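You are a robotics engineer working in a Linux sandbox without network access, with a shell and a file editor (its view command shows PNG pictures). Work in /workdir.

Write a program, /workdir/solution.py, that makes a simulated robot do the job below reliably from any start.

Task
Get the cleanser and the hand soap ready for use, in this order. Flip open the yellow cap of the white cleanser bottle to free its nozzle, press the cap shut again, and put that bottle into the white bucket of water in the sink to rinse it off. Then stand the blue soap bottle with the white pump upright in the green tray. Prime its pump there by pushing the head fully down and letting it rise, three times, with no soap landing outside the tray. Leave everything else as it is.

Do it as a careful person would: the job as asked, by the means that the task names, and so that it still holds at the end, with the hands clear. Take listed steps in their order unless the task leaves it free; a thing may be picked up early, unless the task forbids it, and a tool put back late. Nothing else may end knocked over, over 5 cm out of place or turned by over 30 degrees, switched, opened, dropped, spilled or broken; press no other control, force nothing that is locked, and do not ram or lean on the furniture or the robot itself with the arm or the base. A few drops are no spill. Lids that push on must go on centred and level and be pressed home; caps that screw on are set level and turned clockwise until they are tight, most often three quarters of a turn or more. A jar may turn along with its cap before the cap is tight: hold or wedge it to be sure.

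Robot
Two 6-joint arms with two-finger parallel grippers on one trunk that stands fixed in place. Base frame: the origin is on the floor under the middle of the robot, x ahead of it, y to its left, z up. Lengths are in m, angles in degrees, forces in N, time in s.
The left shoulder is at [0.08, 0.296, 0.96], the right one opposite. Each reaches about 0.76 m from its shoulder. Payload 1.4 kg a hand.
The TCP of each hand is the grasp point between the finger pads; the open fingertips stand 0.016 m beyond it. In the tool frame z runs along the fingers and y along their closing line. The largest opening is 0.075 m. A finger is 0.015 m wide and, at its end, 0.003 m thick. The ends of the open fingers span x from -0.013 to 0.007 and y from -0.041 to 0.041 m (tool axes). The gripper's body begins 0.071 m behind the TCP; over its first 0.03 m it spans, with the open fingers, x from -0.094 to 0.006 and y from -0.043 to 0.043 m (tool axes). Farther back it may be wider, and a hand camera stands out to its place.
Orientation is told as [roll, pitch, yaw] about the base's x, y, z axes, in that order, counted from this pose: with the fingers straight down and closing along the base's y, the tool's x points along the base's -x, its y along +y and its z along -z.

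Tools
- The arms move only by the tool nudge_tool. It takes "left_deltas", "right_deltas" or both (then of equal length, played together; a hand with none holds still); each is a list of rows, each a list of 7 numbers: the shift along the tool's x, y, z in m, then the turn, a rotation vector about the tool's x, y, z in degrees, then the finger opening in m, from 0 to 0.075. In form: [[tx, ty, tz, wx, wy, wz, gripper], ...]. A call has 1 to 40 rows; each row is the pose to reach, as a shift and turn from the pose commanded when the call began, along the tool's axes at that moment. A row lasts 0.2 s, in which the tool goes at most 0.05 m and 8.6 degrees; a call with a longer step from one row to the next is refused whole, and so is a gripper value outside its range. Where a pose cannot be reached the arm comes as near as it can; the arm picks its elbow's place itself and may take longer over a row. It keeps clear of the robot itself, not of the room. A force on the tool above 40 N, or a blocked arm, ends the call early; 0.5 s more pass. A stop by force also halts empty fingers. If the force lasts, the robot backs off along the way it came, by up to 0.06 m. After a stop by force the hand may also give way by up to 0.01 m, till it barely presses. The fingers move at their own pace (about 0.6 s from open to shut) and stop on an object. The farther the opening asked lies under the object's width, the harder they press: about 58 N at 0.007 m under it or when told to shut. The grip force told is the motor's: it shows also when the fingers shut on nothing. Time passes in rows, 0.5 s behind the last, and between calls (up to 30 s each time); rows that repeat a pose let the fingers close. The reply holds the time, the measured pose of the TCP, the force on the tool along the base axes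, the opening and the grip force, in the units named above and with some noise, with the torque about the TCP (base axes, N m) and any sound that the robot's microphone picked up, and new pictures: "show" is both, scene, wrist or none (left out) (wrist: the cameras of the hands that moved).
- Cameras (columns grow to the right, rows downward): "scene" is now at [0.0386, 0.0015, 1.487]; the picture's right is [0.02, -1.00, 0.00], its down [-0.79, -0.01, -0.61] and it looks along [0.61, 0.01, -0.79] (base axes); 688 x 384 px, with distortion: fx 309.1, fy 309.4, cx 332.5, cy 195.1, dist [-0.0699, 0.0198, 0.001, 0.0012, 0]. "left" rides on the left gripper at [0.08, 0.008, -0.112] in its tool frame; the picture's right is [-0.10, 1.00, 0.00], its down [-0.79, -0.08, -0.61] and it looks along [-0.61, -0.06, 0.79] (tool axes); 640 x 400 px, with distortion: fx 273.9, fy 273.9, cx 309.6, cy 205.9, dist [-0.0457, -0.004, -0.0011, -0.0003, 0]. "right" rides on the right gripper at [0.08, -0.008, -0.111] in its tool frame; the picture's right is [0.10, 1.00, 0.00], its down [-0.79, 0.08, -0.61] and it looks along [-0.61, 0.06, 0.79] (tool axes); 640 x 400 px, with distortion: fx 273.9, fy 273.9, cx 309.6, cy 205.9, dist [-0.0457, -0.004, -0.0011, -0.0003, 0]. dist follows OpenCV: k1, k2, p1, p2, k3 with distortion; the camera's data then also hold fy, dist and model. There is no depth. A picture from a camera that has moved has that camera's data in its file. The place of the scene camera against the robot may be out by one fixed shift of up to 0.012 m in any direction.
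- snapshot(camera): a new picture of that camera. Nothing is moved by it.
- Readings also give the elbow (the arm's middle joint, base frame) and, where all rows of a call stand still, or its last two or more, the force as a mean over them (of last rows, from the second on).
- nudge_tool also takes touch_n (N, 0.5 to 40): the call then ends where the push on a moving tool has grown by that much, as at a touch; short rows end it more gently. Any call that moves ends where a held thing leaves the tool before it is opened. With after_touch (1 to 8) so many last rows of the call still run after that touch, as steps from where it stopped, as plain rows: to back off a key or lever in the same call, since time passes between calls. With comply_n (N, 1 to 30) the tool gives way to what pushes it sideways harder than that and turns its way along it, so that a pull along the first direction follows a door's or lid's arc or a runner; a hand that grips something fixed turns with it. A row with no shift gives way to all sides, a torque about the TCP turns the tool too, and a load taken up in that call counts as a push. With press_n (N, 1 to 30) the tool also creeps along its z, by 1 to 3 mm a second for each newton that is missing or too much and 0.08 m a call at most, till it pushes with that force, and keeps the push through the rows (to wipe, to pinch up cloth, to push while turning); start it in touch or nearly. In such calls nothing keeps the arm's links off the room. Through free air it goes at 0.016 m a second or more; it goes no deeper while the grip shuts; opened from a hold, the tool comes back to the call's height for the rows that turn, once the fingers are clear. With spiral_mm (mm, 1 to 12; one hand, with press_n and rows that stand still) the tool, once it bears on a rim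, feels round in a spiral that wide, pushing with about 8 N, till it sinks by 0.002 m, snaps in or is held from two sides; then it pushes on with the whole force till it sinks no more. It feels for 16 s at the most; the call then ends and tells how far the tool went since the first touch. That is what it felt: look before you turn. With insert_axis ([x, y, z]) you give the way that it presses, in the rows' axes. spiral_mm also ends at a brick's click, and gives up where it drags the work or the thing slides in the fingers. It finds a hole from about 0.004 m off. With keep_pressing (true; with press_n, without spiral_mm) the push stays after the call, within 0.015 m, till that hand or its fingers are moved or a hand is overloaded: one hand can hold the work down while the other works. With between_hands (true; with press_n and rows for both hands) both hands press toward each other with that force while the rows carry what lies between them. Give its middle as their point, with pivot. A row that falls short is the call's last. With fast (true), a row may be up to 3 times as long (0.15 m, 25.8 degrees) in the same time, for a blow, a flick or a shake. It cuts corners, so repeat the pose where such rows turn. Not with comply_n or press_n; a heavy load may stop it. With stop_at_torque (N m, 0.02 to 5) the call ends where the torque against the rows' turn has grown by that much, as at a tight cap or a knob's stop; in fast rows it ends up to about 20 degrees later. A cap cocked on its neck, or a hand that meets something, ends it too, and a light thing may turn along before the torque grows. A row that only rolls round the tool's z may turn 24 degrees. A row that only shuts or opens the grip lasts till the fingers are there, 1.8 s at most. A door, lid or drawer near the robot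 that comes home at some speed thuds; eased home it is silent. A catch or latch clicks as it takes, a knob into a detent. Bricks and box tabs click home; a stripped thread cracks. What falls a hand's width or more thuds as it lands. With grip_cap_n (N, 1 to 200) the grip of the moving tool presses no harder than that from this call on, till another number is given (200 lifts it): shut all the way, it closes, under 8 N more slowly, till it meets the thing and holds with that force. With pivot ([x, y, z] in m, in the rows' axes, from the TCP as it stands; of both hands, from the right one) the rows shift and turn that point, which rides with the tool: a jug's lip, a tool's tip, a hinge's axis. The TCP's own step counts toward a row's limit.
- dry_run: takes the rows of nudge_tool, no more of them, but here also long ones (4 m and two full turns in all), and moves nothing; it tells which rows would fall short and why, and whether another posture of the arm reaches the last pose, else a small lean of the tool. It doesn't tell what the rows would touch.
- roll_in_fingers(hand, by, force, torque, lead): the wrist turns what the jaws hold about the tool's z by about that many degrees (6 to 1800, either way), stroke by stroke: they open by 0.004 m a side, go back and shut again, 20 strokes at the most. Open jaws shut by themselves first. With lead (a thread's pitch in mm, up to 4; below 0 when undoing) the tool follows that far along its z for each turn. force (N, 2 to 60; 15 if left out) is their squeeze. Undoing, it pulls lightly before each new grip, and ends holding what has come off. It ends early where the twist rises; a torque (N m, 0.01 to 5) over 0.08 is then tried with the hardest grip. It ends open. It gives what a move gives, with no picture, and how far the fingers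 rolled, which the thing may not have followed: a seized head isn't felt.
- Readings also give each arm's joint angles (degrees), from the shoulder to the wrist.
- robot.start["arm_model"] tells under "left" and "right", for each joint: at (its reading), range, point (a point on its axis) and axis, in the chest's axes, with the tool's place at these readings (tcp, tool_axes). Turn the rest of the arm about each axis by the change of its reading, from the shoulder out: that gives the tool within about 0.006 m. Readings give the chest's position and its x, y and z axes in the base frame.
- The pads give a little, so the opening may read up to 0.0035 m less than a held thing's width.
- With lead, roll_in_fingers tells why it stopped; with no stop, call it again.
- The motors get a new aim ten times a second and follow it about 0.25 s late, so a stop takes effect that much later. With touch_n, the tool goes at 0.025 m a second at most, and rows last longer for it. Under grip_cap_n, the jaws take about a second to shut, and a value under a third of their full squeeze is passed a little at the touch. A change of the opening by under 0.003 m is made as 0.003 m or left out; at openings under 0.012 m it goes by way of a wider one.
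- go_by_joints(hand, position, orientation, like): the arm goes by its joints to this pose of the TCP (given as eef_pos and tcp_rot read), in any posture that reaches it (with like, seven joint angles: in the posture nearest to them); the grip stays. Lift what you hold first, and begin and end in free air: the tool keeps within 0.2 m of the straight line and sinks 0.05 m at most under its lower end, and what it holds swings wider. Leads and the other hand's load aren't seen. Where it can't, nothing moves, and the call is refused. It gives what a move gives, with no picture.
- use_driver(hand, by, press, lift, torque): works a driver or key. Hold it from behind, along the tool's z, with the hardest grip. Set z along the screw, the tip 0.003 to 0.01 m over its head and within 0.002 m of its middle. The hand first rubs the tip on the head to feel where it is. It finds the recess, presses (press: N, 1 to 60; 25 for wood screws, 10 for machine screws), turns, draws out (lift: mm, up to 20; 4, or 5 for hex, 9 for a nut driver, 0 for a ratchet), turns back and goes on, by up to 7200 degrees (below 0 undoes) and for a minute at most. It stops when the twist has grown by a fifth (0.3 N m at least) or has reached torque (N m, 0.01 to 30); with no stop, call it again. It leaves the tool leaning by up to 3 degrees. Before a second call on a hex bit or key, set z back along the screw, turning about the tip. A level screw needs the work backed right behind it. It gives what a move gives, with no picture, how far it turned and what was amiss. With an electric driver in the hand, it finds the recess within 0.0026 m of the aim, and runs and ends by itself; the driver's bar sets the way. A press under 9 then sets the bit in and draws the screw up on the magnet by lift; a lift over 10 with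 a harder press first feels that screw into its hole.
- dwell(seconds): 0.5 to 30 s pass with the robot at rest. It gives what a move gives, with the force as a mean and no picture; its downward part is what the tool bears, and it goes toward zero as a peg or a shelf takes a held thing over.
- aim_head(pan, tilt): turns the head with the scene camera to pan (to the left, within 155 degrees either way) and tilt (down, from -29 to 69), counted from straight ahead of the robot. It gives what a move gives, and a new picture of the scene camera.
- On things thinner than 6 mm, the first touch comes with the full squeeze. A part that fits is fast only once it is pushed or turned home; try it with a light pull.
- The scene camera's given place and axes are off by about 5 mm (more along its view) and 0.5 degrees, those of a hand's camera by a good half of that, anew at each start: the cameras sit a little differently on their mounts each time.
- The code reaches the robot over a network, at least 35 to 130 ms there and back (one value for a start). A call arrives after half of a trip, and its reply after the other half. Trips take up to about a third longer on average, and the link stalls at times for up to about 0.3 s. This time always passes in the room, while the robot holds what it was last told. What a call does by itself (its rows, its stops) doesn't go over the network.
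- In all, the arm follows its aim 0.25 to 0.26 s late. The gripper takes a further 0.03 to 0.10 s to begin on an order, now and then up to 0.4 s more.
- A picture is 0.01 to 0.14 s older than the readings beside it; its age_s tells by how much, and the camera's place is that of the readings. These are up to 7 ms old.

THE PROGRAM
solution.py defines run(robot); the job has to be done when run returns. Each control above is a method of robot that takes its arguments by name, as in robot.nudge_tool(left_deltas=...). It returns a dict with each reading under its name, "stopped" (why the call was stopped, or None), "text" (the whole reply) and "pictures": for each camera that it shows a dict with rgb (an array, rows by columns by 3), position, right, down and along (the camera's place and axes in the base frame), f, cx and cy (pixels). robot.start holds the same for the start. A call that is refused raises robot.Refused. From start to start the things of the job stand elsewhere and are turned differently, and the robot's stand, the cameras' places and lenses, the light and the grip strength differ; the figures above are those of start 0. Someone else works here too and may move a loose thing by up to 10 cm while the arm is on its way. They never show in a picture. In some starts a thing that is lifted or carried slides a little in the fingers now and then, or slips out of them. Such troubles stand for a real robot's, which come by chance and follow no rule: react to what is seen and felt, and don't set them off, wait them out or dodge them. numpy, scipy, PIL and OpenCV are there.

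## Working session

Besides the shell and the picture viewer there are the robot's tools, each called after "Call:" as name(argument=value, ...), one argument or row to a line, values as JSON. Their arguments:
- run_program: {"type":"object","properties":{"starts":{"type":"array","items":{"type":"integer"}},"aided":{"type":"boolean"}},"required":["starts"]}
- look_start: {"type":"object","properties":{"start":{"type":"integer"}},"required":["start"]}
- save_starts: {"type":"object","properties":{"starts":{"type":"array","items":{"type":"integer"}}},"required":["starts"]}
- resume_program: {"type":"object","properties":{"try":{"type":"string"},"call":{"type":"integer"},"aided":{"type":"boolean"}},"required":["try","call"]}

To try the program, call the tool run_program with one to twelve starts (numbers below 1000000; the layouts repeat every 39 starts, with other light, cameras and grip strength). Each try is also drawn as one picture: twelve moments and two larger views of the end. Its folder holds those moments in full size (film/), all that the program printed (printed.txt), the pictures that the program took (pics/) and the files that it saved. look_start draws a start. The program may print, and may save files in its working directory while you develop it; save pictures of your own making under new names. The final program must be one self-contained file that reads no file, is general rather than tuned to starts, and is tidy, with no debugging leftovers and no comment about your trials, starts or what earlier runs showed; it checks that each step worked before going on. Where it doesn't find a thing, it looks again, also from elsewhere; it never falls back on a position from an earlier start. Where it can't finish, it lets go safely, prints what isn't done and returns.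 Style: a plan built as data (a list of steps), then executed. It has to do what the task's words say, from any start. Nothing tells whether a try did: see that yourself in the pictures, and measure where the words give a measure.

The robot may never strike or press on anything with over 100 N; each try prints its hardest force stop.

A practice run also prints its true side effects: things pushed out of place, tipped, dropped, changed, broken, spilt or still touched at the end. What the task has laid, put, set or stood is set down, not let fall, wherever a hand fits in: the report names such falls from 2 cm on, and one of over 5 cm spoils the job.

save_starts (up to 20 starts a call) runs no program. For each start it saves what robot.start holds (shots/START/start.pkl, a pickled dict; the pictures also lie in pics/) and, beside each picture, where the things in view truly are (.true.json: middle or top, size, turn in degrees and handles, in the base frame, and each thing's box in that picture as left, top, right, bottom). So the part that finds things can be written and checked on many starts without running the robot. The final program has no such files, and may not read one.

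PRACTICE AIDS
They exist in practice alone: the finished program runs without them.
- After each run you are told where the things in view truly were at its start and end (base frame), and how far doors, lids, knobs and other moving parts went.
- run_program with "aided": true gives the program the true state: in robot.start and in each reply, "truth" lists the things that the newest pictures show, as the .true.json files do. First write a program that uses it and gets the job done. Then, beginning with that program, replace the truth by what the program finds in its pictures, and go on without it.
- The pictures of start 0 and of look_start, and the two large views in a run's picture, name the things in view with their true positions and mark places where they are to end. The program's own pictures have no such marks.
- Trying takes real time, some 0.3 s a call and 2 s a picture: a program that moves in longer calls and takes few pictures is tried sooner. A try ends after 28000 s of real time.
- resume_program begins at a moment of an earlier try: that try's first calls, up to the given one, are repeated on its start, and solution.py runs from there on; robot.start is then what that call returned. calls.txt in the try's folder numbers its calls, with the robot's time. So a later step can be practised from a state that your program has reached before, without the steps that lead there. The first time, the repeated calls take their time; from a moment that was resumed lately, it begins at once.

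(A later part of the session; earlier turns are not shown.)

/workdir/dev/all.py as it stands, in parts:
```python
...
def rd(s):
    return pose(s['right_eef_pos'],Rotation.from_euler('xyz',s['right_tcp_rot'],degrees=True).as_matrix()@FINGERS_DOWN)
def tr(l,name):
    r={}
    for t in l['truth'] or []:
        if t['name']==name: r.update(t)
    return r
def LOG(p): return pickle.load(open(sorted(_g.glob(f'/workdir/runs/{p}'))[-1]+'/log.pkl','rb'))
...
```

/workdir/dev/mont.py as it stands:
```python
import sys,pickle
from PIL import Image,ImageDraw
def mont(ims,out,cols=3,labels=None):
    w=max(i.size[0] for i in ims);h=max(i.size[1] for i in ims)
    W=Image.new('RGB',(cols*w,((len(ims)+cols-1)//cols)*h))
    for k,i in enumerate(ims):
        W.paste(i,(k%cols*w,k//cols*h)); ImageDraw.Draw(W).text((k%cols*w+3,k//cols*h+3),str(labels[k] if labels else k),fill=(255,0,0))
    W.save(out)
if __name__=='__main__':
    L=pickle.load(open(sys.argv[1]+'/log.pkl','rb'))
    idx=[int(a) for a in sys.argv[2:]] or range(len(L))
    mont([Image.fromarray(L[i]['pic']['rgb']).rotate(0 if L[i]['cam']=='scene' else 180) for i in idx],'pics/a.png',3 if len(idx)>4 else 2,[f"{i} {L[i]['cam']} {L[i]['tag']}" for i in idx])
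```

```bash
cd /workdir && cat src/c_arm.py src/d_room.py
```

```text
# ------------------------------------------------------------------ motion

OPEN = 0.075
FINGERTIP = np.array([0.0055, 0.0, 0.016])


def load(force=(0, 0, 0), at=(0, 0, 0), torque=(0, 0, 0)):
    """What a hand exerts: a force (base axes) at a point of the tool, and a torque."""
    return np.array([force, at, torque], float)


def finger_bodies(opening):
    """Corners of the two wedge-shaped fingers and of their rails."""
    y = opening / 2
    finger = np.array([*product((-0.009, 0.0055), (y, y + 0.003), [0.016]),
                       *product((-0.09, 0.006), (y, y + 0.034), [-0.055])])
    return finger, finger * [1, -1, 1], np.array(list(product((-0.09, 0.006), (-0.07, 0.07), (-0.053, -0.1))))


class Arm:
    """One arm. The command runs ahead of the goal by the joints' give and friction."""

    def __init__(self, rig, side):
        self.rig, self.side = rig, side
        self.opening, self.offsets = OPEN, np.zeros(6)
        self.mount = self.told_mount = inverse(self.read_pose) @ camera_frame(rig.state["pictures"][side])
        self.rest()

    def reading(self, name):
        return np.array(self.rig.state[f"{self.side}_{name}"], float)

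    @property
    def read_pose(self):
        axes = Rotation.from_euler("xyz", self.reading("tcp_rot"), degrees=True).as_matrix()
        return pose(self.reading("eef_pos"), axes @ FINGERS_DOWN)

    @property
    def joints(self):
        return joints_for(self.side, self.read_pose) + self.offsets

    @property
    def pose(self):
        return chain(self.side, self.joints)[0]

    @property
    def width(self):
        return float(self.reading("grip_width"))

    def rest(self):
        """Take the measured pose as goal and command."""
        self.goal, self.command = self.pose, self.read_pose
        self.load, self.bias, self.lag = load(), np.zeros(6), np.zeros(6)

    def route(self, *targets, exert=None, speed=0.12, by_joints=False, rows=1):
        """Commands that lead smoothly through the targets while the load changes to `exert`."""
        knots = [self.goal, *(targets or [self.goal])]
        exert = self.load if exert is None else exert
        ends = [joints_for(self.side, knot) for knot in knots]
        lengths = [max(d, a * 0.004, 1e-6) for d, a in map(gap, knots, knots[1:])]
        marks = np.r_[0, np.cumsum(lengths)]
        travel = marks[-1] + 0.004 * np.linalg.norm(exert[0] - self.load[0])
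        count = max(rows, int(np.ceil(travel / (0.2 * speed))))
        commands, before = [], ends[0]
        for share in (1 - np.cos(np.pi * np.arange(1, count + 1) / count)) / 2:
            leg = min(np.searchsorted(marks, share * marks[-1]), len(lengths)) - 1
            part = (share * marks[-1] - marks[leg]) / lengths[leg]
            if by_joints:
                joints = ends[leg] + part * (ends[leg + 1] - ends[leg])
            else:
                joints = joints_for(self.side, blend(knots[leg], knots[leg + 1], part))
            self.lag = np.clip(self.lag + 3 * (joints - before), -JOINT_FRICTION, JOINT_FRICTION)
            yielded = (1 - share) * give(self.side, joints, *self.load) + share * give(self.side, joints, *exert)
            aim = np.clip(joints - self.offsets + yielded + self.bias + self.lag, JOINT_LOW, JOINT_HIGH)
            commands.append(chain(self.side, aim)[0])
            before = joints
        self.goal, self.load = knots[-1], exert
        return commands

    def move(self, *targets, **how):
        return self.rig.play({self: self.route(*targets, **how)})

    def settle(self, within=0.0012, tries=5):
        """Correct the command until the hand has come to its goal."""
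        for _ in range(tries):
            distance, angle = gap(self.pose, self.goal)
            if distance < within and angle < 700 * within:
                break
            miss = np.clip(joints_for(self.side, self.goal) - self.joints, -4, 4)
            self.bias += 0.8 * miss
            self.lag = np.clip(self.lag + miss, -JOINT_FRICTION, JOINT_FRICTION)
            self.move()

    def grip(self, opening, force=200):
        self.opening = opening
        self.rig.play({self: [self.command] * 2}, grip_cap_n=force)
        return self.width

    def park(self, target):
        """Go to a pose in free air by the joints; the command is then known exactly."""
        angles = Rotation.from_matrix(target[:3, :3] @ FINGERS_DOWN).as_euler("xyz", degrees=True)
        self.rig.call("go_by_joints", hand=self.side, position=target[:3, 3].tolist(), orientation=angles.tolist())
        self.rest()
        self.command = target

    def look(self):
        view = View(self.rig.robot.snapshot(camera=self.side)["pictures"][self.side])
        view.joints = joints_for(self.side, view.frame @ inverse(self.told_mount))
        tool = chain(self.side, view.joints + self.offsets)[0]
        view.frame = tool @ self.mount
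        view.fingers = view.shadow(*(apply(tool, body) for body in finger_bodies(self.width)))
        return view

    def calibrate(self, views):
        """Learn from the hand camera's views how the hand truly stands, and correct those views."""
        self.offsets, self.mount, frames = fit_hand(self.side, views, self.told_mount)
        self.goal = chain(self.side, joints_for(self.side, self.command) + self.offsets - self.lag - self.bias)[0]
        for view, frame in zip(views, frames):
            view.frame = frame

    def strain(self):
        """Degrees by which each joint trails its command."""
        return joints_for(self.side, self.command) + self.offsets - self.joints


class Rig:
    """The robot with its newest readings."""

    def __init__(self, robot):
        self.robot, self.state = robot, robot.start
        self.left, self.right = Arm(self, "left"), Arm(self, "right")

    def call(self, name, **arguments):
        self.state = getattr(self.robot, name)(**arguments)
        return self.state

    def play(self, routes, **options):
        """Run the commands of one or both arms; tells why it stopped early, or None."""
        count = max(map(len, routes.values()))
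        routes = {arm: [arm.command] + r + r[-1:] * (count - len(r)) for arm, r in routes.items()}
        rows = {arm: [] for arm in routes}
        for k in range(count):
            steps = [gap(r[k], r[k + 1]) for r in routes.values()]
            parts = 1 + int(max(max(d / 0.045, a / 7.0) for d, a in steps))
            for arm, r in routes.items():
                rows[arm] += [blend(r[k], r[k + 1], (i + 1) / parts) for i in range(parts)]
        for first in range(0, max(map(len, rows.values())), 40):
            deltas = {}
            for arm, commands in rows.items():
                steps = [inverse(arm.command) @ c for c in commands[first:first + 40]]
                deltas[f"{arm.side}_deltas"] = [np.r_[s[:3, 3], turn_vector(s), arm.opening].tolist() for s in steps]
            stopped = self.call("nudge_tool", **deltas, **options)["stopped"]
            for arm, commands in rows.items():
                arm.command = commands[first:first + 40][-1]
                if stopped:
                    arm.rest()
            if stopped:
                return stopped
        return None


# ------------------------------------------------------------ keeping clear

@lru_cache
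def hand_balls(opening):
    """Balls (x, y, z, radius) that fill the hand: fingers, rails, motors, camera and its stalk."""
    y = opening / 2
    finger = np.array([(0, y + .002, .010, .007), (-.004, y + .004, -.010, .011), (-.007, y + .010, -.030, .014),
                       (-.008, y + .018, -.048, .015), (-.04, y + .017, -.045, .017), (-.078, y + .017, -.05, .017),
                       (-.008, .035, -.066, .015), (-.008, .012, -.066, .015), (-.08, .03, -.066, .015)])
    rest = [(-.044, 0, z, .032) for z in (-.09, -.11, -.13, -.16)] + [(-.12, 0, -.15, .035)]
    rest += [(x, 0, -.118, .006) for x in np.arange(-.01, .07, .015)] + [(.085, -.008, -.119, .018)]
    return np.vstack([finger, finger * [1, -1, 1, 1], rest])


def placed(frame, balls):
    return np.c_[apply(frame, balls[:, :3]), balls[:, 3]]


def arm_balls(tool, hand):
    _, (_, _, elbow, wrist, knuckle, _), _ = chain("right", joints_for("right", tool))
    forearm = np.c_[np.linspace(wrist, elbow, 5), np.full(5, 0.04)]
    return np.vstack([placed(tool, hand), np.r_[knuckle, 0.05], forearm])


def beyond_box(points, half_x, half_y, corner):
    """Level distance outside a rounded rectangle; negative inside."""
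    x, y = abs(points[:, 0]) - half_x + corner, abs(points[:, 1]) - half_y + corner
    return np.hypot(np.maximum(x, 0), np.maximum(y, 0)) + np.minimum(np.maximum(x, y), 0) - corner


def clear_of(balls, beside, top):
    """Least gap between balls and an upright body, given their level distances from it."""
    above = balls[:, 2] - top
    outside = np.hypot(np.maximum(beside, 0), np.maximum(above, 0))
    return (outside + np.minimum(np.maximum(beside, above), 0) - balls[:, 3]).min()


def beyond_bucket_wall(local):
    rise = np.clip((local[:, 2] - BUCKET_FLOOR) / (BUCKET_RIM - BUCKET_FLOOR), 0, 1)
    return beyond_box(local, 0.140 + 0.037 * rise, 0.095 + 0.022 * rise, 0.075 + 0.02 * rise)


def clear_of_bucket(balls, bucket):
    local = placed(inverse(bucket), balls)
    to_handle = np.linalg.norm(local[:, None, :3] - HANDLE, axis=2).min(1) - local[:, 3] - 0.012
    return min(clear_of(local, abs(beyond_bucket_wall(local) - 0.005) - 0.005, BUCKET_RIM), to_handle.min())


def shortfall(value, wanted):
    return max(0.0, 1 - value / wanted) ** 2


def reach_cost(tool):
    joints = joints_for("right", tool)
    return 10 * (shortfall(joint_margin("right", tool), 7) + shortfall(joints[2], 16))


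def search(cost, low, high, tries=400, best=3):
    """The cheapest point of a box, and its cost."""
    low, high = np.array(low, float), np.array(high, float)

    def scaled(share):
        return cost(*(low + share * (high - low)))

    starts = sorted(np.random.default_rng(0).random((tries, len(low))), key=scaled)[:best]
    fits = [minimize(scaled, start, method="SLSQP", bounds=[(0, 1)] * len(low), options={"maxiter": 40, "eps": 1e-4})
            for start in starts]
    fit = min(fits, key=lambda f: f.fun)
    return low + fit.x * (high - low), fit.fun


class Room:
    """Where things were last seen."""

    def __init__(self):
        self.sink_front = self.sink_side = None
        self.bucket = self.tray = self.cap = self.pump = None

    def clearance(self, balls, bottles=True):
        x, y = balls[:, 0] - self.sink_front, balls[:, 1] - self.sink_side
        gaps = [clear_of(balls, np.minimum(x, y), SINK_RIM), clear_of(balls, np.maximum(0.10 - x, y + 0.22), 1.11)]
        if self.bucket is not None:
            gaps.append(clear_of_bucket(balls, self.bucket))
        if self.tray is not None:
            gaps.append(clear_of(balls, beyond_box(placed(inverse(self.tray), balls), *TRAY_HALF, 0.018), TRAY_RIM))
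        for top in (self.cap, self.pump) if bottles else ():
            if top is not None:
                beside = np.linalg.norm(balls[:, :2] - top[:2, 3], axis=1)
                gaps += [clear_of(balls, beside - 0.024, top[2, 3]), clear_of(balls, beside - 0.04, top[2, 3] - 0.045)]
        return min(gaps)

    def hand_clearance(self, tool, opening=OPEN, bottles=True):
        return self.clearance(arm_balls(tool, hand_balls(opening)), bottles)

    def allows(self, tools, opening=OPEN):
        return all(reach_cost(tool) < 0.5 and self.hand_clearance(tool, opening, False) > 0.008 for tool in tools)

    def way(self, start, end):
        """Poses that lead the empty hand by its joints from one pose to another, clear of everything."""
        ends = np.array([joints_for("right", start), joints_for("right", end)])
        tight = [(tool, self.hand_clearance(tool) - 0.003) for tool in (start, end)]

        def free(joints):
            tool = chain("right", joints)[0]
            wanted = min(0.025, *(least + 0.15 * gap(tool, there)[0] for there, least in tight))
            return self.hand_clearance(tool) >= wanted

        chance = np.random.default_rng(0)
        for scatter in np.linspace(0, 1, 600):
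            vias = np.linspace(*ends, 4)[1:3] + (scatter > 0) * (4 + 25 * scatter) * chance.normal(size=(2, 6))
            vias = np.clip(vias, JOINT_LOW + 5, JOINT_HIGH - 5)
            knots = [ends[0], *vias, ends[1]]
            steps = (j for a, b in zip(knots, knots[1:]) for j in np.linspace(a, b, 3 + int(abs(a - b).max() / 3)))
            if all(map(free, vias)) and all(map(free, steps)):
                return [chain("right", via)[0] for via in vias] + [end]
        raise Failed("no free way for the hand")
```

```bash
cd /workdir && cat src/e_job.py dev/e4.py dev/proxy.py dev/all.py
```

```text
# ----------------------------------------------------------------- the job

# Joint angles at which the hand camera overlooks the sink from well above it.
OVERLOOKS = [(-22, -100, 76, 66, 42, -50), (-5, -120, 100, 55, 20, 20), (8, -105, 80, 74, 8, -35),
             (35, -92, 72, 76, -8, 5), (38, -78, 54, 64, -40, 58), (30, -50, 28, 54, -10, -20),
             (16, -72, 44, 58, 2, 5)]
ASIDE = pose([0.30, -0.47, 1.10], aimed(-10, 50))
CLEANSER_WEIGHT = 6.8
CLEANSER = np.array([(0, y, z, 0.024) for y, z in product((-0.017, 0.017), (-0.2, -0.16, -0.12, -0.08))])


def natural_heading(place):
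    return bearing(place - ARM_BASE["right"])


def backed(tool, distance):
    return tool @ pose([0, 0, -distance])


def tip_at(place, axes):
    return pose(place - axes @ FINGERTIP, axes)


class Job:
    def __init__(self, robot):
        self.rig, self.room = Rig(robot), Room()
        self.arm = self.rig.right
        self.scene_shift = np.zeros(3)

    def go(self, target):
        self.arm.move(*self.room.way(self.arm.goal, target), speed=0.18, by_joints=True)

    def look_from_head(self, pan=-12, tilt=48):
        view = View(self.rig.call("aim_head", pan=pan, tilt=tilt)["pictures"]["scene"])
        view.frame = shifted(view.frame, self.scene_shift)
        return view

    def look_down_at(self, top, heading, height=0.04):
        """A view of a bottle's top from close by, as steep as the arm allows."""
        for step in range(14):
            tool = pose(top + height * UP - (0.04 + 0.005 * step) * toward(heading), aimed(heading, 56 - 2.5 * step))
            if reach_cost(tool) == 0 and self.room.hand_clearance(tool) > 0.02:
                self.go(tool)
                return [self.arm.look()]
        return []

    def survey(self):
        arm, room, rig = self.arm, self.room, self.rig
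        rig.play({a: a.route(shifted(a.pose, (1.07 - a.pose[2, 3]) * UP)) for a in (rig.left, rig.right)})
        rig.left.park(pose([0.22, 0.36, 1.07], aimed(15, 70)))
        arm.park(ASIDE)
        scene, views = self.look_from_head(), []
        for joints in OVERLOOKS:
            arm.move(chain("right", joints)[0], speed=0.2, by_joints=True)
            views.append(arm.look())
        arm.calibrate(views)
        tops = [top for top, _ in map(see_cap, views) if top is not None]
        top = np.median(tops, 0)
        spots = [scene.on_level(pixels_of(patch), top[2] - 0.011).mean(0) for patch in blobs(scene.colour("yellow"), 60)]
        shift = min(((top - spot) * [1, 1, 0] for spot in spots), key=np.linalg.norm, default=np.zeros(3))
        if np.linalg.norm(shift) < 0.06:
            self.scene_shift, scene.frame = shift, shifted(scene.frame, shift)
        room.sink_front, room.sink_side = see_counter_edge(scene) + 0.075, top[1] - 0.04
        room.bucket, room.tray, room.cap = see_bucket(scene, views), see_tray(scene, scene.fingers), pose(top)
        close = [view for off in (45, -40, 0) for view in self.look_down_at(top, natural_heading(top) + off)]
        arm.calibrate(views + close)
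        top = np.mean([top for top, _ in map(see_cap, close) if top is not None], 0)
        room.cap, room.bucket = pose(top, turn([0, 0, see_tab(views + close, top)])), see_bucket(scene, views + close)
        PX.survey(self)  # DEV

    # The flip lid

    def hinge_heading(self):
        natural = natural_heading(self.room.cap[:3, 3])
        return natural + wrap(bearing(self.room.cap[:3, 1]) - natural, 180)

    def lid_grip(self, dip, angle):
        """The fingers across the lid, from its tab to its hinge side."""
        cap, axes = self.room.cap, aimed(self.hinge_heading(), dip)
        middle = apply(cap, [0.002, 0, HINGE[2]])
        return lid_swing(cap, angle) @ turned(pose(middle - 0.006 * axes[:, 0], axes), 6 * cap[:3, 1], middle)

    def lid_fork(self, dip, angle):
        """The fingers on either face of the raised lid."""
        cap, heading = self.room.cap, self.hinge_heading()
        place = apply(lid_swing(cap, 90) @ cap, [0.004, 0, -0.005]) + 0.006 * toward(heading)
        return lid_swing(cap, angle - 90) @ tip_at(place, aimed(heading, dip))

    def lid_press(self, angle):
        """The shut fingertips on the lid's top."""
        cap, heading = self.room.cap, self.hinge_heading()
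        return tip_at(apply(lid_swing(cap, angle) @ cap, [0.005, 0, 0]) + 0.002 * toward(heading), aimed(heading, 25))

    def lid_angle(self):
        seen = see_lid(self.arm.look(), self.room.cap)
        PX.tell('seen', None if seen is None else (round(seen[1], 1), ((seen[0] - self.room.cap)[:3, 3] * 1e3).round(1)), 'err', ((self.arm.pose - self.arm.goal)[:3, 3] * 1e3).round(1), self.arm.width)  # DEV
        if seen is None:
            raise Failed("the cap is not where it was")
        return seen

    def open_cap(self):
        arm, room, dip = self.arm, self.room, 16
        self.go(backed(self.lid_grip(dip, 0), 0.05))
        room.cap, _ = self.lid_angle()
        arm.move(self.lid_grip(dip, 0))
        room.cap, _ = self.lid_angle()
        arm.move(self.lid_grip(dip, 0))
        arm.settle(0.0008)
        self.lid_angle()  # DEV
        arm.grip(0)
        arm.move(*(self.lid_grip(dip, angle) for angle in range(5, 71, 5)), speed=0.06)
        self.lid_angle()  # DEV
        arm.grip(0.056)
        arm.move(shifted(arm.goal, -0.045 * toward(self.hinge_heading())))
        _, angle = self.lid_angle()
        arm.move(backed(self.lid_fork(dip, angle), 0.035))
        room.cap, angle = self.lid_angle()
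        arm.opening = 0.03
        arm.move(self.lid_fork(dip, angle), speed=0.04)
        arm.settle()
        arm.grip(0.015)
        arm.move(*(self.lid_fork(dip, a) for a in np.linspace(angle, 152, 12)), speed=0.08)
        self.lid_angle()

    def shut_cap(self):
        arm, room, dip = self.arm, self.room, 16
        arm.move(*(self.lid_fork(dip, a) for a in np.linspace(145, 42, 14)), speed=0.08)
        self.lid_angle()  # DEV
        arm.move(shifted(arm.goal, -0.04 * toward(self.hinge_heading())))
        arm.opening = 0.0
        arm.move(shifted(self.lid_press(90), -0.04 * toward(self.hinge_heading())))
        room.cap, angle = self.lid_angle()
        arm.move(self.lid_press(angle + 30))
        arm.settle()
        arm.move(*(self.lid_press(a) for a in np.linspace(angle + 20, 0, 10)), speed=0.03)
        for force in (3, 6, 9, 12, 16):
            self.lid_angle()  # DEV
            arm.move(exert=load(-force * UP, FINGERTIP), speed=0.03)
        arm.move(exert=load(), speed=0.05)
        arm.move(shifted(arm.goal, 0.025 * UP))
        arm.grip(OPEN)
        room.cap, angle = self.lid_angle()

    # The bucket

    def cap_grip(self, heading, dip):
        return tip_at(apply(self.room.cap, [0.002, 0, -0.028]) + 0.014 * toward(heading), aimed(heading, dip))

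    def way_into_bucket(self, dip):
        """Its cost, and the hand's poses from the grip on the ledge to the bucket's floor."""
        room, grip = self.room, self.cap_grip(self.hinge_heading(), dip)
        held, low = placed(inverse(grip) @ room.cap, CLEANSER), grip[2, 3] - LEDGE + BUCKET_FLOOR

        def tool_at(z, x, y, heading, pitch):
            return pose([x, y, z], aimed(heading, pitch))

        def cost(z, *where, inside=True):
            tool = tool_at(z, *where)
            bottle = placed(inverse(room.bucket) @ tool, held)
            to_wall = (-beyond_bucket_wall(bottle) - bottle[:, 3]).min() if inside else 1
            return (shortfall(room.hand_clearance(tool, 0.055, False), 0.03) + reach_cost(tool)
                    + 0.3 * shortfall(to_wall, 0.012 + 0.08 * (z - low)) + ((where[3] - dip) / 14) ** 4)

        def next_to(where, z, rise, **how):
            span = np.array([1, 1, 400, 250]) * rise
            return search(lambda *new: cost(z, *new, **how) + 0.1 * (((new - where) / span) ** 2).sum(),
                          where - span, where + span, tries=20, best=1)[0]

        x, y = room.bucket[:2, 3]
        where, value = search(lambda *new: cost(low, *new), [x - 0.15, y - 0.15, -10, dip - 8],
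                              [x + 0.1, y + 0.15, 85, dip + 8], tries=1200, best=5)
        rises, tools = [0, 0.02, 0.04, 0.06, 0.08, 0.105, 0.14, 0.19, 0.25, 0.305], [tool_at(low, *where)]
        for before, rise in zip(rises, rises[1:]):
            where = next_to(where, low + rise, rise - before)
            tools.append(tool_at(low + rise, *where))
            print(rise, where, round(room.hand_clearance(tools[-1], 0.055, False), 3))  # DEV
        lifted = next_to(np.r_[grip[:2, 3], self.hinge_heading(), dip], low + rises[-1], 0.04, inside=False)
        return value + reach_cost(grip), [grip, tool_at(low + rises[-1], *lifted), *tools[::-1]]

    def rinse(self):
        arm, room = self.arm, self.room
        value, (grip, lifted, *descent) = min(map(self.way_into_bucket, (30,)), key=lambda plan: plan[0])
        print(value, descent[-1][:3, 3], room.hand_clearance(descent[-1], 0.055, False))  # DEV
        arm.move(grip)
        arm.settle()
        arm.grip(0)
        arm.move(exert=load(CLEANSER_WEIGHT * UP))
        arm.move(lifted, descent[0])
        arm.settle(0.003)
        arm.look(); PX.hand(arm)  # DEV
        arm.move(*descent[1:5])
        arm.settle(0.002)
        arm.look(); PX.hand(arm)  # DEV
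        arm.move(*descent[5:], speed=0.05)
        self.look_from_head(); PX.hand(arm)  # DEV
        arm.move(exert=load(), speed=0.02)
        self.look_from_head(); PX.hand(arm)  # DEV
        arm.grip(0.065)
        arm.move(*descent[-2::-1], speed=0.08)
        room.cap = None
        arm.opening = OPEN
        self.go(ASIDE)
        self.look_from_head(); PX.hand(arm)  # DEV

def main(robot):
    j=Job(robot); j.survey(); j.open_cap(); j.shut_cap(); j.rinse()
    s=np.array(robot.T['hand soap bottle']['centre'])+robot.D; s[2]=.985; j.room.pump=pose(s)
    for off in (35,-35,0): j.look_down_at(s,natural_heading(s)+off)

import pickle as _pk, traceback as _tb, sys as _sys
np.set_printoptions(precision=4,suppress=True,linewidth=200)
class Proxy:
    def __init__(s,robot):
        s._r=robot; s.start=robot.start; s.Refused=robot.Refused; s.log=[]; s.calls=[]; s.last=robot.start; s.T={}; s.n=0; s.tag=''
        for t in robot.start.get('truth') or []: s.T[t['name']]={**s.T.get(t['name'],{}),**t}
    def __getattr__(s,name):
        def f(**kw):
            r=getattr(s._r,name)(**kw); s.n+=1
            if 'time_s' in r:
                s.last={k:v for k,v in r.items() if k!='pictures'}; s.calls.append((s.n,name,kw,s.last))
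                if r['stopped']: print('  !!',s.n,r['stopped'][:170])
                for k in r:
                    if 'sound' in k or 'heard' in k: print('  ~~',s.n,k,r[k])
            for t in r.get('truth') or []: s.T[t['name']]={**s.T.get(t['name'],{}),**t}
            for c,p in (r.get('pictures') or {}).items(): s.log.append(dict(tag=f'{s.n} {s.tag}',n=s.n,cam=c,pic=p,truth=r.get('truth'),state={k:v for k,v in s.last.items() if k!='pictures'}))
            return r
        return f
    def tell(s,*a):
        l=s.T.get('cream cleanser flip lid');c=s.T.get('cream cleanser')
        if l: print('  T',s.n,'lid',l['now'],'body',c['centre'],c['yaw'],c['tilt'],*a)
    def survey(s,j):
        r=j.room; c=np.array(s.T['cream cleanser flip lid']['centre'])+[0,0,.005]; s.D=D=r.cap[:3,3]-c
        e=lambda F,n,p:None if F is None else (((F[:2,3]-D[:2]-s.T[n]['centre'][:2])*1e3).round().tolist(),round(wrap(bearing(F[:3,0])-s.T[n]['yaw'],p),1))
        print('off',j.arm.offsets.round(1),'mount',((j.arm.mount-j.arm.told_mount)[:3,3]*1e3).round(1),'D',(D*1e3).round(1),'tab',round(wrap(bearing(r.cap[:3,0])+90-s.T['cream cleanser']['yaw'])),'bucket',e(r.bucket,'bucket',360),'tray',e(r.tray,'peg tray',180),'front',round(r.sink_front-D[0],3))
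        _pk.dump((j.arm.offsets,j.arm.mount,j.arm.told_mount,D,j.scene_shift),open('cal.pkl','wb'))
    def hand(s,a,*x): s.tell('at',a.pose[:3,3].round(3),'err',((a.pose-a.goal)[:3,3]*1e3).round(1),'strain',a.strain().round(1),a.width,*x)
def run(robot):
    global PX
    PX=Proxy(robot)
    try: main(PX)
    except Exception: _tb.print_exc(file=_sys.stdout)
    finally:
        _pk.dump(PX.log,open('log.pkl','wb')); _pk.dump(PX.calls,open('calls.pkl','wb'))
import glob as _g,pickle,sys,time
exec(''.join(open(f).read() for f in sorted(_g.glob('/workdir/src/*.py'))))
from mont import mont,Image
np.set_printoptions(precision=3,suppress=True,linewidth=200)
def rd(s):
    return pose(s['right_eef_pos'],Rotation.from_euler('xyz',s['right_tcp_rot'],degrees=True).as_matrix()@FINGERS_DOWN)
def tr(l,name):
    r={}
    for t in l['truth'] or []:
        if t['name']==name: r.update(t)
    return r
def LOG(p): return pickle.load(open(sorted(_g.glob(f'/workdir/runs/{p}'))[-1]+'/log.pkl','rb'))
def calib(L,idx):
    V=[]
    for i in idx:
        v=View(L[i]['pic']); T=rd(L[i]['state']); v.joints=joints_for('right',T); v.m=inverse(T)@v.frame; v.fingers=v.shadow(*(apply(T,b) for b in finger_bodies(L[i]['state']['right_grip_width']))); V.append(v)
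    off,m,F=fit_hand('right',V,V[0].m)
    for v,f in zip(V,F): v.frame=f
    return V,off,m
def plane(v,o,eu,ev,n,m):
    U,W=np.meshgrid(np.arange(n),np.arange(m)); P=np.array(o)+U[...,None]*np.array(eu)+W[...,None]*np.array(ev)
    uv=v.project(P).astype(np.float32); return np.clip(cv2.remap(v.rgb,uv[...,0],uv[...,1],cv2.INTER_CUBIC),0,255).astype(np.uint8)
def capcrop(v,top,edge,K=None,ang=0,S=400,half=.035):
    u,w=v.project(top-[0,0,.008]); r=half*v.focal/np.linalg.norm(top-v.place); k=S/2/r
    im=cv2.warpAffine(np.clip(v.rgb,0,255).astype(np.uint8),np.array([[k,0,-(u-r)*k],[0,k,-(w-r)*k]]),(S,S),flags=cv2.INTER_CUBIC); f=lambda P:((v.project(P)-[u-r,w-r])*k).round().astype(np.int32)
    if edge is not None:
        for p in f(apply(v.frame,np.c_[edge,np.ones(len(edge))])): cv2.circle(im,tuple(map(int,p)),1,(255,0,0),-1)
    if K is not None:
        for P in(apply(K,CAP_BASE),apply(lid_swing(K,ang)@K,LID),apply(lid_swing(K,ang)@K,TAB)): cv2.polylines(im,[cv2.convexHull(f(P))],True,(0,0,255))
    return Image.fromarray(im).rotate(180)
```

```bash
cd /workdir && cat dev/crop.py dev/mont.py tab.py; python3 tab.py; ls runs/012_start4 runs/012_start4/pics | head -70; cat runs/012_start4/printed.txt | cut -c1-260
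```

```text
import sys,glob; sys.path.insert(0,'/workdir/dev')
from mont import *
import numpy as np
# usage: crop.py run cam x0 y0 x1 y1 scale cols idx...
run=sorted(glob.glob(f'/workdir/runs/{sys.argv[1]}*'))[-1]; cam=sys.argv[2]; box=list(map(int,sys.argv[3:7])); sc=float(sys.argv[7]); cols=int(sys.argv[8])
L=[l for l in pickle.load(open(run+'/log.pkl','rb')) if cam in(l['cam'],'all')]
print([(i,l['n']) for i,l in enumerate(L)] if len(sys.argv)<=9 else '')
idx=[int(a) for a in sys.argv[9:]] or range(len(L))
ims=[]
for i in idx:
    im=Image.fromarray((255*(L[i]['pic']['rgb']/255.)**0.7).astype(np.uint8)).rotate(0 if L[i]['cam']=='scene' else 180).crop(box); ims.append(im.resize((int(im.size[0]*sc),int(im.size[1]*sc)),Image.BICUBIC))
mont(ims,'/workdir/pics/a.png',cols,[f"{i}: {L[i]['cam']} {L[i]['tag']}" for i in idx])
import sys,pickle
from PIL import Image,ImageDraw
def mont(ims,out,cols=3,labels=None):
    w=max(i.size[0] for i in ims);h=max(i.size[1] for i in ims)
    W=Image.new('RGB',(cols*w,((len(ims)+cols-1)//cols)*h))
    for k,i in enumerate(ims):
        W.paste(i,(k%cols*w,k//cols*h)); ImageDraw.Draw(W).text((k%cols*w+3,k//cols*h+3),str(labels[k] if labels else k),fill=(255,0,0))
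    W.save(out)
if __name__=='__main__':
    L=pickle.load(open(sys.argv[1]+'/log.pkl','rb'))
    idx=[int(a) for a in sys.argv[2:]] or range(len(L))
    mont([Image.fromarray(L[i]['pic']['rgb']).rotate(0 if L[i]['cam']=='scene' else 180) for i in idx],'pics/a.png',3 if len(idx)>4 else 2,[f"{i} {L[i]['cam']} {L[i]['tag']}" for i in idx])
import json,pickle
names=set()
for s in range(39):
    T={}
    for c in ['scene','left','right']:
        for t in json.load(open(f'shots/{s}/pics/000_{c}.true.json'))['things']: T[t['name']]=t
    names|=set(T)
    d=pickle.load(open(f'shots/{s}/start.pkl','rb'))
    def f(n):
        t=T.get(n)
        if not t: return '   --   '
        return '%.3f %.3f %.3f y%5s'%(*t['centre'],t.get('yaw',''))
    print(s,'| C',f('cream cleanser'),'| S',f('hand soap bottle'),'| B',f('bucket'),'| T',f('peg tray'),'|',d['right_eef_pos'],d['head pan, tilt'], d['chest position'][2])
print(names)
0 | C 0.622 -0.207 0.931 y-59.0 | S 0.724 -0.214 0.894 y-161.0 | B 0.653 0.079 0.751 y-84.0 | T 0.500 -0.365 0.934 y  0.0 | [0.3006, -0.2463, 0.8841] [1.0, 52.1] 0.96
1 | C 0.613 -0.207 0.931 y 10.0 | S 0.780 -0.218 0.894 y119.0 | B 0.753 0.079 0.751 y-84.0 | T 0.571 -0.371 0.934 y-179.0 | [0.3064, -0.3001, 0.8848] [2.4, 51.7] 0.9599
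2 | C 0.633 -0.205 0.931 y-26.0 | S 0.776 -0.218 0.894 y-86.0 | B 0.653 0.079 0.751 y-84.0 | T 0.546 -0.383 0.934 y-179.0 | [0.2993, -0.2436, 0.8842] [-10.5, 48.9] 0.9599
3 | C 0.542 -0.198 0.931 y174.0 | S 0.643 -0.205 0.894 y136.0 | B 0.653 0.079 0.751 y-84.0 | T 0.488 -0.373 0.934 y -4.0 | [0.2368, -0.4627, 1.0344] [-19.5, 45.6] 0.9599
4 | C 0.544 -0.205 0.931 y -1.0 | S 0.759 -0.211 0.894 y-132.0 | B 0.653 0.079 0.751 y-84.0 | T 0.500 -0.365 0.934 y  0.0 | [0.2999, -0.2443, 0.8842] [-12.0, 47.2] 0.96
5 | C 0.501 -0.201 0.931 y -3.0 | S 0.661 -0.215 0.894 y139.0 | B 0.653 0.079 0.751 y-84.0 | T 0.470 -0.361 0.934 y178.0 | [0.2374, -0.4625, 1.0342] [-16.0, 50.7] 0.96
6 | C 0.603 -0.205 0.931 y -9.0 | S 0.727 -0.212 0.894 y100.0 | B 0.653 0.079 0.751 y-84.0 | T 0.509 -0.357 0.934 y170.0 | [0.3025, -0.2445, 0.8868] [-9.8, 46.8] 0.96
7 | C 0.631 -0.255 0.931 y-20.0 | S 0.729 -0.257 0.894 y101.0 | B 0.653 0.029 0.751 y-84.0 | T 0.500 -0.415 0.934 y  0.0 | [0.2988, -0.2454, 0.8844] [-27.0, 45.2] 0.9599
8 | C 0.585 -0.263 0.931 y 23.0 | S 0.690 -0.249 0.894 y-13.0 | B 0.653 0.029 0.751 y-84.0 | T 0.544 -0.405 0.934 y174.0 | [0.3, -0.2436, 0.8844] [-13.5, 46.8] 0.9598
9 | C 0.525 -0.254 0.931 y-14.0 | S 0.753 -0.259 0.894 y-79.0 | B 0.653 0.029 0.751 y-84.0 | T 0.462 -0.424 0.934 y174.0 | [0.2987, -0.2443, 0.8851] [-25.1, 45.2] 0.9601
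10 | C 0.647 -0.259 0.931 y-139.0 | S 0.756 -0.249 0.894 y172.0 | B 0.703 0.029 0.751 y-84.0 | T 0.505 -0.404 0.934 y171.0 | [0.3074, -0.2998, 0.883] [-3.8, 53.5] 0.9599
11 | C 0.651 -0.220 0.931 y-12.0 | S 0.809 -0.200 0.894 y101.0 | B 0.703 0.079 0.751 y-84.0 | T 0.550 -0.365 0.934 y  0.0 | [0.3063, -0.3008, 0.8845] [-24.4, 42.9] 0.9602
12 | C 0.584 -0.206 0.931 y 34.0 | S 0.745 -0.214 0.894 y132.0 | B 0.653 0.079 0.751 y-84.0 | T 0.567 -0.376 0.934 y -3.0 | [0.2996, -0.2441, 0.8842] [-15.3, 49.9] 0.96
13 | C 0.637 -0.205 0.931 y-158.0 | S 0.776 -0.218 0.894 y-86.0 | B 0.632 0.079 0.751 y -1.0 | T 0.556 -0.360 0.934 y176.0 | [0.2991, -0.2445, 0.8842] [-5.2, 52.2] 0.9601
14 | C 0.561 -0.211 0.931 y 20.0 | S 0.761 -0.207 0.894 y113.0 | B 0.653 0.079 0.751 y-84.0 | T 0.500 -0.365 0.934 y  0.0 | [0.2994, -0.244, 0.8845] [-16.9, 42.4] 0.96
15 | C 0.588 -0.206 0.931 y 46.0 | S 0.718 -0.219 0.894 y-117.0 | B 0.653 0.079 0.751 y-84.0 | T 0.575 -0.374 0.934 y  2.0 | [0.2999, -0.2457, 0.8843] [-1.9, 52.1] 0.96
16 | C 0.583 -0.217 0.931 y  4.0 | S 0.706 -0.204 0.894 y-158.0 | B 0.653 0.079 0.751 y-84.0 | T 0.500 -0.365 0.934 y  0.0 | [0.2957, -0.2451, 0.8844] [-22.1, 57.1] 0.96
17 | C 0.614 -0.219 0.931 y-11.0 | S 0.759 -0.203 0.894 y -7.0 | B 0.653 0.079 0.751 y-84.0 | T 0.500 -0.365 0.934 y  0.0 | [0.2993, -0.2441, 0.8845] [-3.1, 43.1] 0.9601
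18 | C 0.653 -0.248 0.931 y -1.0 | S 0.748 -0.251 0.894 y 99.0 | B 0.703 0.029 0.751 y-84.0 | T 0.494 -0.431 0.934 y-177.0 | [0.299, -0.2443, 0.8842] [-12.2, 47.7] 0.96
19 | C 0.596 -0.248 0.931 y -8.0 | S 0.750 -0.260 0.894 y  6.0 | B 0.703 0.029 0.751 y-84.0 | T 0.550 -0.415 0.934 y  0.0 | [0.3067, -0.3002, 0.8846] [-25.8, 47.0] 0.9598
20 | C 0.668 -0.201 0.931 y  9.0 | S 0.799 -0.209 0.894 y138.0 | B 0.703 0.079 0.751 y-84.0 | T 0.572 -0.362 0.934 y169.0 | [0.3056, -0.3003, 0.8846] [-20.2, 52.8] 0.96
21 | C 0.632 -0.263 0.931 y-155.0 | S 0.755 -0.257 0.894 y-11.0 | B 0.653 0.029 0.751 y-84.0 | T 0.500 -0.415 0.934 y  0.0 | [0.302, -0.2439, 0.8851] [-24.7, 48.4] 0.9602
22 | C 0.561 -0.211 0.931 y 20.0 | S 0.660 -0.199 0.894 y -6.0 | B 0.647 0.115 0.751 y 93.0 | T 0.500 -0.365 0.934 y  0.0 | [0.2998, -0.2442, 0.8842] [4.0, 40.9] 0.96
23 | C 0.576 -0.246 0.931 y  3.0 | S 0.754 -0.260 0.894 y173.0 | B 0.653 0.029 0.751 y-84.0 | T 0.500 -0.415 0.934 y  0.0 | [0.2996, -0.244, 0.8844] [-7.2, 41.3] 0.96
24 | C 0.591 -0.205 0.931 y-93.0 | S 0.697 -0.204 0.894 y143.0 | B 0.603 0.079 0.751 y-84.0 | T 0.557 -0.378 0.934 y179.0 | [0.2373, -0.4624, 1.0343] [-1.5, 53.7] 0.9599
25 | C 0.600 -0.264 0.931 y 30.0 | S 0.750 -0.257 0.894 y-53.0 | B 0.653 0.029 0.751 y-84.0 | T 0.500 -0.415 0.934 y  0.0 | [0.2996, -0.2466, 0.8845] [-25.5, 50.3] 0.9599
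26 | C 0.571 -0.200 0.931 y-173.0 | S 0.737 -0.213 0.894 y-179.0 | B 0.653 0.079 0.751 y-84.0 | T 0.505 -0.386 0.934 y179.0 | [0.2987, -0.2443, 0.8842] [-9.5, 53.3] 0.96
27 | C 0.587 -0.264 0.931 y 17.0 | S 0.699 -0.261 0.894 y-127.0 | B 0.653 0.029 0.751 y-84.0 | T 0.562 -0.429 0.934 y-177.0 | [0.3006, -0.246, 0.8845] [-22.1, 44.6] 0.96
28 | C 0.603 -0.208 0.931 y-158.0 | S 0.711 -0.213 0.894 y-16.0 | B 0.653 0.079 0.751 y-84.0 | T 0.500 -0.365 0.934 y  0.0 | [0.3017, -0.2435, 0.886] [-7.0, 50.6] 0.9601
29 | C 0.540 -0.263 0.931 y173.0 | S 0.657 -0.272 0.894 y-87.0 | B 0.653 0.029 0.751 y-84.0 | T 0.588 -0.417 0.934 y  4.0 | [0.3028, -0.2464, 0.886] [-3.0, 43.8] 0.96
30 | C 0.580 -0.215 0.931 y-166.0 | S 0.695 -0.225 0.894 y107.0 | B 0.640 0.112 0.751 y 93.0 | T 0.500 -0.365 0.934 y  0.0 | [0.2971, -0.2477, 0.8842] [-3.3, 43.3] 0.9601
31 | C 0.637 -0.213 0.931 y-28.0 | S 0.776 -0.218 0.894 y-86.0 | B 0.653 0.079 0.751 y-84.0 | T 0.501 -0.365 0.934 y  0.0 | [0.3013, -0.2469, 0.8871] [-16.8, 48.7] 0.9601
32 | C 0.530 -0.204 0.931 y167.0 | S 0.740 -0.208 0.894 y-179.0 | B 0.653 0.079 0.751 y-84.0 | T 0.508 -0.352 0.934 y171.0 | [0.2997, -0.2442, 0.8843] [4.0, 52.3] 0.96
33 | C 0.620 -0.207 0.931 y 22.0 | S 0.727 -0.198 0.894 y 96.0 | B 0.653 0.079 0.751 y-84.0 | T 0.500 -0.365 0.934 y  0.0 | [0.2962, -0.245, 0.8838] [5.8, 55.0] 0.9601
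34 | C 0.547 -0.258 0.931 y149.0 | S 0.687 -0.270 0.894 y 68.0 | B 0.581 0.023 0.751 y-171.0 | T 0.481 -0.409 0.934 y170.0 | [0.2358, -0.4626, 1.0342] [-32.3, 56.3] 0.9602
35 | C 0.609 -0.208 0.931 y 43.0 | S 0.778 -0.206 0.894 y-15.0 | B 0.653 0.079 0.751 y-84.0 | T 0.502 -0.365 0.934 y -1.0 | [0.3024, -0.2457, 0.8867] [-19.0, 45.2] 0.9601
36 | C 0.607 -0.207 0.931 y 64.0 | S 0.752 -0.208 0.894 y -2.0 | B 0.653 0.079 0.751 y-84.0 | T 0.484 -0.363 0.934 y-13.0 | [0.2365, -0.4625, 1.0341] [3.5, 43.4] 0.9599
37 | C 0.546 -0.207 0.931 y  5.0 | S 0.720 -0.208 0.894 y 14.0 | B 0.653 0.079 0.751 y-84.0 | T 0.587 -0.383 0.934 y  0.0 | [0.2986, -0.2443, 0.8843] [-2.8, 55.4] 0.96
38 | C 0.610 -0.213 0.931 y 12.0 | S 0.776 -0.218 0.894 y-86.0 | B 0.653 0.079 0.751 y-84.0 | T 0.600 -0.359 0.934 y -2.0 | [0.2998, -0.2442, 0.8844] [-17.1, 50.2] 0.96
{'bucket handle', 'bucket', 'measuring cup', 'cream cleanser', 'night light', 'hand soap bottle', 'outlet reset button', 'tall plastic cup', 'outlet test button', 'washer lid', 'peg tray', 'wash temperature dial', 'soil level dial', 'cream cleanser flip lid', 'hand soap pump'}
runs/012_start4:
cal.pkl
calls.pkl
calls.txt
film
film.png
log.pkl
pics
printed.txt
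solution.py

runs/012_start4/pics:
000_left.json
000_left.png
000_right.json
000_right.png
000_scene.json
000_scene.png
005_scene.json
005_scene.png
007_right.json
007_right.png
010_right.json
010_right.png
012_right.json
012_right.png
015_right.json
015_right.png
017_right.json
017_right.png
020_right.json
020_right.png
022_right.json
022_right.png
025_right.json
025_right.png
027_right.json
027_right.png
030_right.json
030_right.png
033_right.json
033_right.png
035_right.json
035_right.png
042_right.json
042_right.png
046_right.json
046_right.png
049_right.json
049_right.png
052_right.json
052_right.png
061_right.json
061_right.png
064_right.json
064_right.png
067_right.json
067_right.png
072_right.json
072_right.png
074_right.json
074_right.png
077_right.json
077_right.png
079_right.json
079_right.png
081_right.json
081_right.png
087_right.json
087_right.png
off [-0.   1.1 -1.5  1.9 -0.2  0.5] mount [-1.3 -0.  -0. ] D [-2.6 -1.1 -1.2] tab -3 bucket ([-2.0, -1.0], -0.7) tray ([-7.0, -8.0], -1.4) front 0.424
  T 26 lid -0.0 body [0.544, -0.205, 0.931] -1.0 0 seen (np.float64(2.9), array([5.6, 2.2, 0.4])) err [ 0.5 -0.1 -0.2] 0.0751
  T 28 lid -0.0 body [0.544, -0.205, 0.931] -1.0 0 seen (np.float64(2.4), array([ 0.8, -2. , -0.2])) err [-1.5 -0.8  0. ] 0.0751
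  T 34 lid -0.0 body [0.544, -0.205, 0.931] -1.0 0 seen (np.float64(2.4), array([-0. ,  0.8,  0. ])) err [-0.  -0.1 -0.7] 0.0751
  T 37 lid 69.2 body [0.544, -0.206, 0.931] -1.0 1 seen (np.float64(69.2), array([-1.8,  2.6, -1.4])) err [-0.3  2.1 -1.7] 0.0425
  T 40 lid 69.2 body [0.544, -0.205, 0.931] -1.0 0 seen (np.float64(71.1), array([-2.1,  5.2, -1.3])) err [-0.7  0.5 -0.4] 0.0555
  T 42 lid 69.2 body [0.544, -0.205, 0.931] -1.0 0 seen (np.float64(69.5), array([-3. , -0.6,  0.6])) err [-0.7  0.9 -2. ] 0.0555
  T 50 lid 142.4 body [0.544, -0.205, 0.931] -1.0 0 seen (np.float64(17.1), array([-0.8,  5.7, -2.6])) err [-2.6 -1.3 -2.5] 0.0144
  T 52 lid 42.0 body [0.544, -0.205, 0.931] -1.0 0 seen (np.float64(44.0), array([ 0.8, -0.7, -1.6])) err [-1.4 -0.8 -2.6] 0.0148
  T 55 lid 30.1 body [0.544, -0.205, 0.931] -1.0 0 seen (np.float64(30.9), array([-3.6,  2.8, -0.4])) err [-2.2 -1.8 -3.3] 0.0
  ~~ 58 heard click
  T 59 lid -0.0 body [0.544, -0.205, 0.931] -1.0 0 seen (np.float64(2.4), array([ 4.1, -2.9,  0. ])) err [1.2 1.3 0.5] 0.0
  T 61 lid -0.0 body [0.544, -0.205, 0.931] -1.0 0 seen (np.float64(2.4), array([ 3.9, -2.9, -0.9])) err [ 0.   0.2 -0.7] 0.0
  T 63 lid -0.0 body [0.544, -0.205, 0.931] -1.0 0 seen (np.float64(2.4), array([ 3.5, -2.4, -2.5])) err [-0.1  0.5 -2. ] 0.0
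  T 65 lid -0.0 body [0.544, -0.205, 0.931] -1.0 0 seen (np.float64(2.2), array([ 2.5, -1.9, -3.8])) err [-1.1 -0.1 -3.7] 0.0
  T 67 lid -0.0 body [0.544, -0.205, 0.931] -1.0 0 seen (np.float64(2.2), array([ 1.7, -2.2, -5.6])) err [-2.5  0.5 -5. ] 0.0
  !! 68 stopped in row 3 (right hand): the arm was blocked (hand on something outside); the commanded pose is now the measured one
  T 72 lid -0.0 body [0.544, -0.205, 0.931] -1.0 0 seen (np.float64(0.8), array([ 4.2, -0.8, -0.4])) err [ -5.8  -0.3 -10.7] 0.0751
0.02 [ 0.6488  0.1052 61.8882 22.7109] 0.021
0.04 [ 0.6484  0.1038 62.007  22.5245] 0.022
0.06 [ 0.6475  0.1022 61.8943 22.4426] 0.023
0.08 [ 0.6462  0.1002 61.686  22.2799] 0.023
0.105 [ 0.6429  0.1012 60.2322 22.3233] 0.022
0.14 [ 0.6309  0.0955 57.6053 24.8602] 0.033
0.19 [ 0.6146  0.0883 54.2387 25.887 ] 0.078
0.25 [ 0.598   0.0718 49.2081 25.3426] 0.134
0.305 [ 0.595   0.036  41.5469 23.1896] 0.169
0.23951807079022933 [0.6475 0.106  0.8236] 0.016592960864226885
  T 81 lid 0.3 body [0.598, 0.04, 1.027] 46.0 7 at [0.594 0.038 1.127] err [-1.   2.1 -1.6] strain [ 0.3 -1.6 -5.8 -7.3 -0.1 -1.3] 0.0414
  T 88 lid 0.2 body [0.633, 0.096, 0.802] 64.0 4 at [0.635 0.095 0.903] err [ -7.9  -5.8 -25.7] strain [ -0.6   6.  -22.7   2.8   1.    0.1] 0.0414
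  T 90 lid 0.3 body [0.648, 0.101, 0.731] 65.0 6 at [0.643 0.104 0.831] err [-4.1 -2.2  7. ] strain [ -0.1   9.2 -24.8   5.    0.3  -1. ] 0.0414
  T 92 lid -0.0 body [0.648, 0.103, 0.731] 65.0 5 at [0.643 0.106 0.827] err [-4.2 -0.   3.7] strain [ -0.3  11.5 -22.8  11.5  -0.9  -1.3] 0.0414
  T 96 lid -0.0 body [0.657, 0.104, 0.729] 70.0 0 at [ 0.312 -0.487  1.141] err [ 11.6 -16.9  41.2] strain [-1.3 -3.2  4.5 -3.   2.5  0.6] 0.0751
```

View /workdir/start0/pics/000_scene.png

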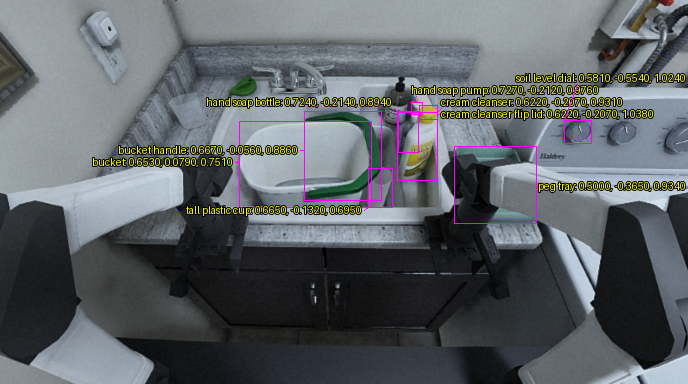

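```bash
cd /workdir && python3 dev/crop.py 012 right 0 0 640 400 0.8 3 -3 -2 -1; python3 - <<'E'
import sys; sys.path.insert(0,'dev')
from all import *
L=LOG('012_*')
for l in L[-3:]:
    print(tr(l,'hand soap bottle'),tr(l,'hand soap pump'), rd(l['state'])[:3,3])
E
```

```text
{'name': 'hand soap bottle', 'centre': [0.759, -0.211, 0.894], 'size': [0.04, 0.066, 0.132], 'yaw': -132.0, 'tilt': 0, 'foot_top_z': [0.828, 0.96]} {'name': 'hand soap pump', 'centre': [0.76, -0.208, 0.976], 'handles': [[0.759, -0.211, 0.985]], 'moves': 'slides', 'axis': [0.0, 0.0, -1.0], 'now': -0.0, 'shut_open': [0.0, 0.009]} [ 0.69  -0.286  1.028]
{'name': 'hand soap bottle', 'centre': [0.759, -0.211, 0.894], 'size': [0.04, 0.066, 0.132], 'yaw': -132.0, 'tilt': 0, 'foot_top_z': [0.828, 0.96]} {'name': 'hand soap pump', 'centre': [0.76, -0.208, 0.976], 'handles': [[0.759, -0.211, 0.985]], 'moves': 'slides', 'axis': [0.0, 0.0, -1.0], 'now': -0.0, 'shut_open': [0.0, 0.009]} [ 0.674 -0.165  1.016]
{'name': 'hand soap bottle', 'centre': [0.759, -0.211, 0.894], 'size': [0.04, 0.066, 0.132], 'yaw': -132.0, 'tilt': 0, 'foot_top_z': [0.828, 0.96]} {'name': 'hand soap pump', 'centre': [0.76, -0.208, 0.976], 'handles': [[0.759, -0.211, 0.985]], 'moves': 'slides', 'axis': [0.0, 0.0, -1.0], 'now': -0.0, 'shut_open': [0.0, 0.009]} [ 0.682 -0.227  1.007]
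```

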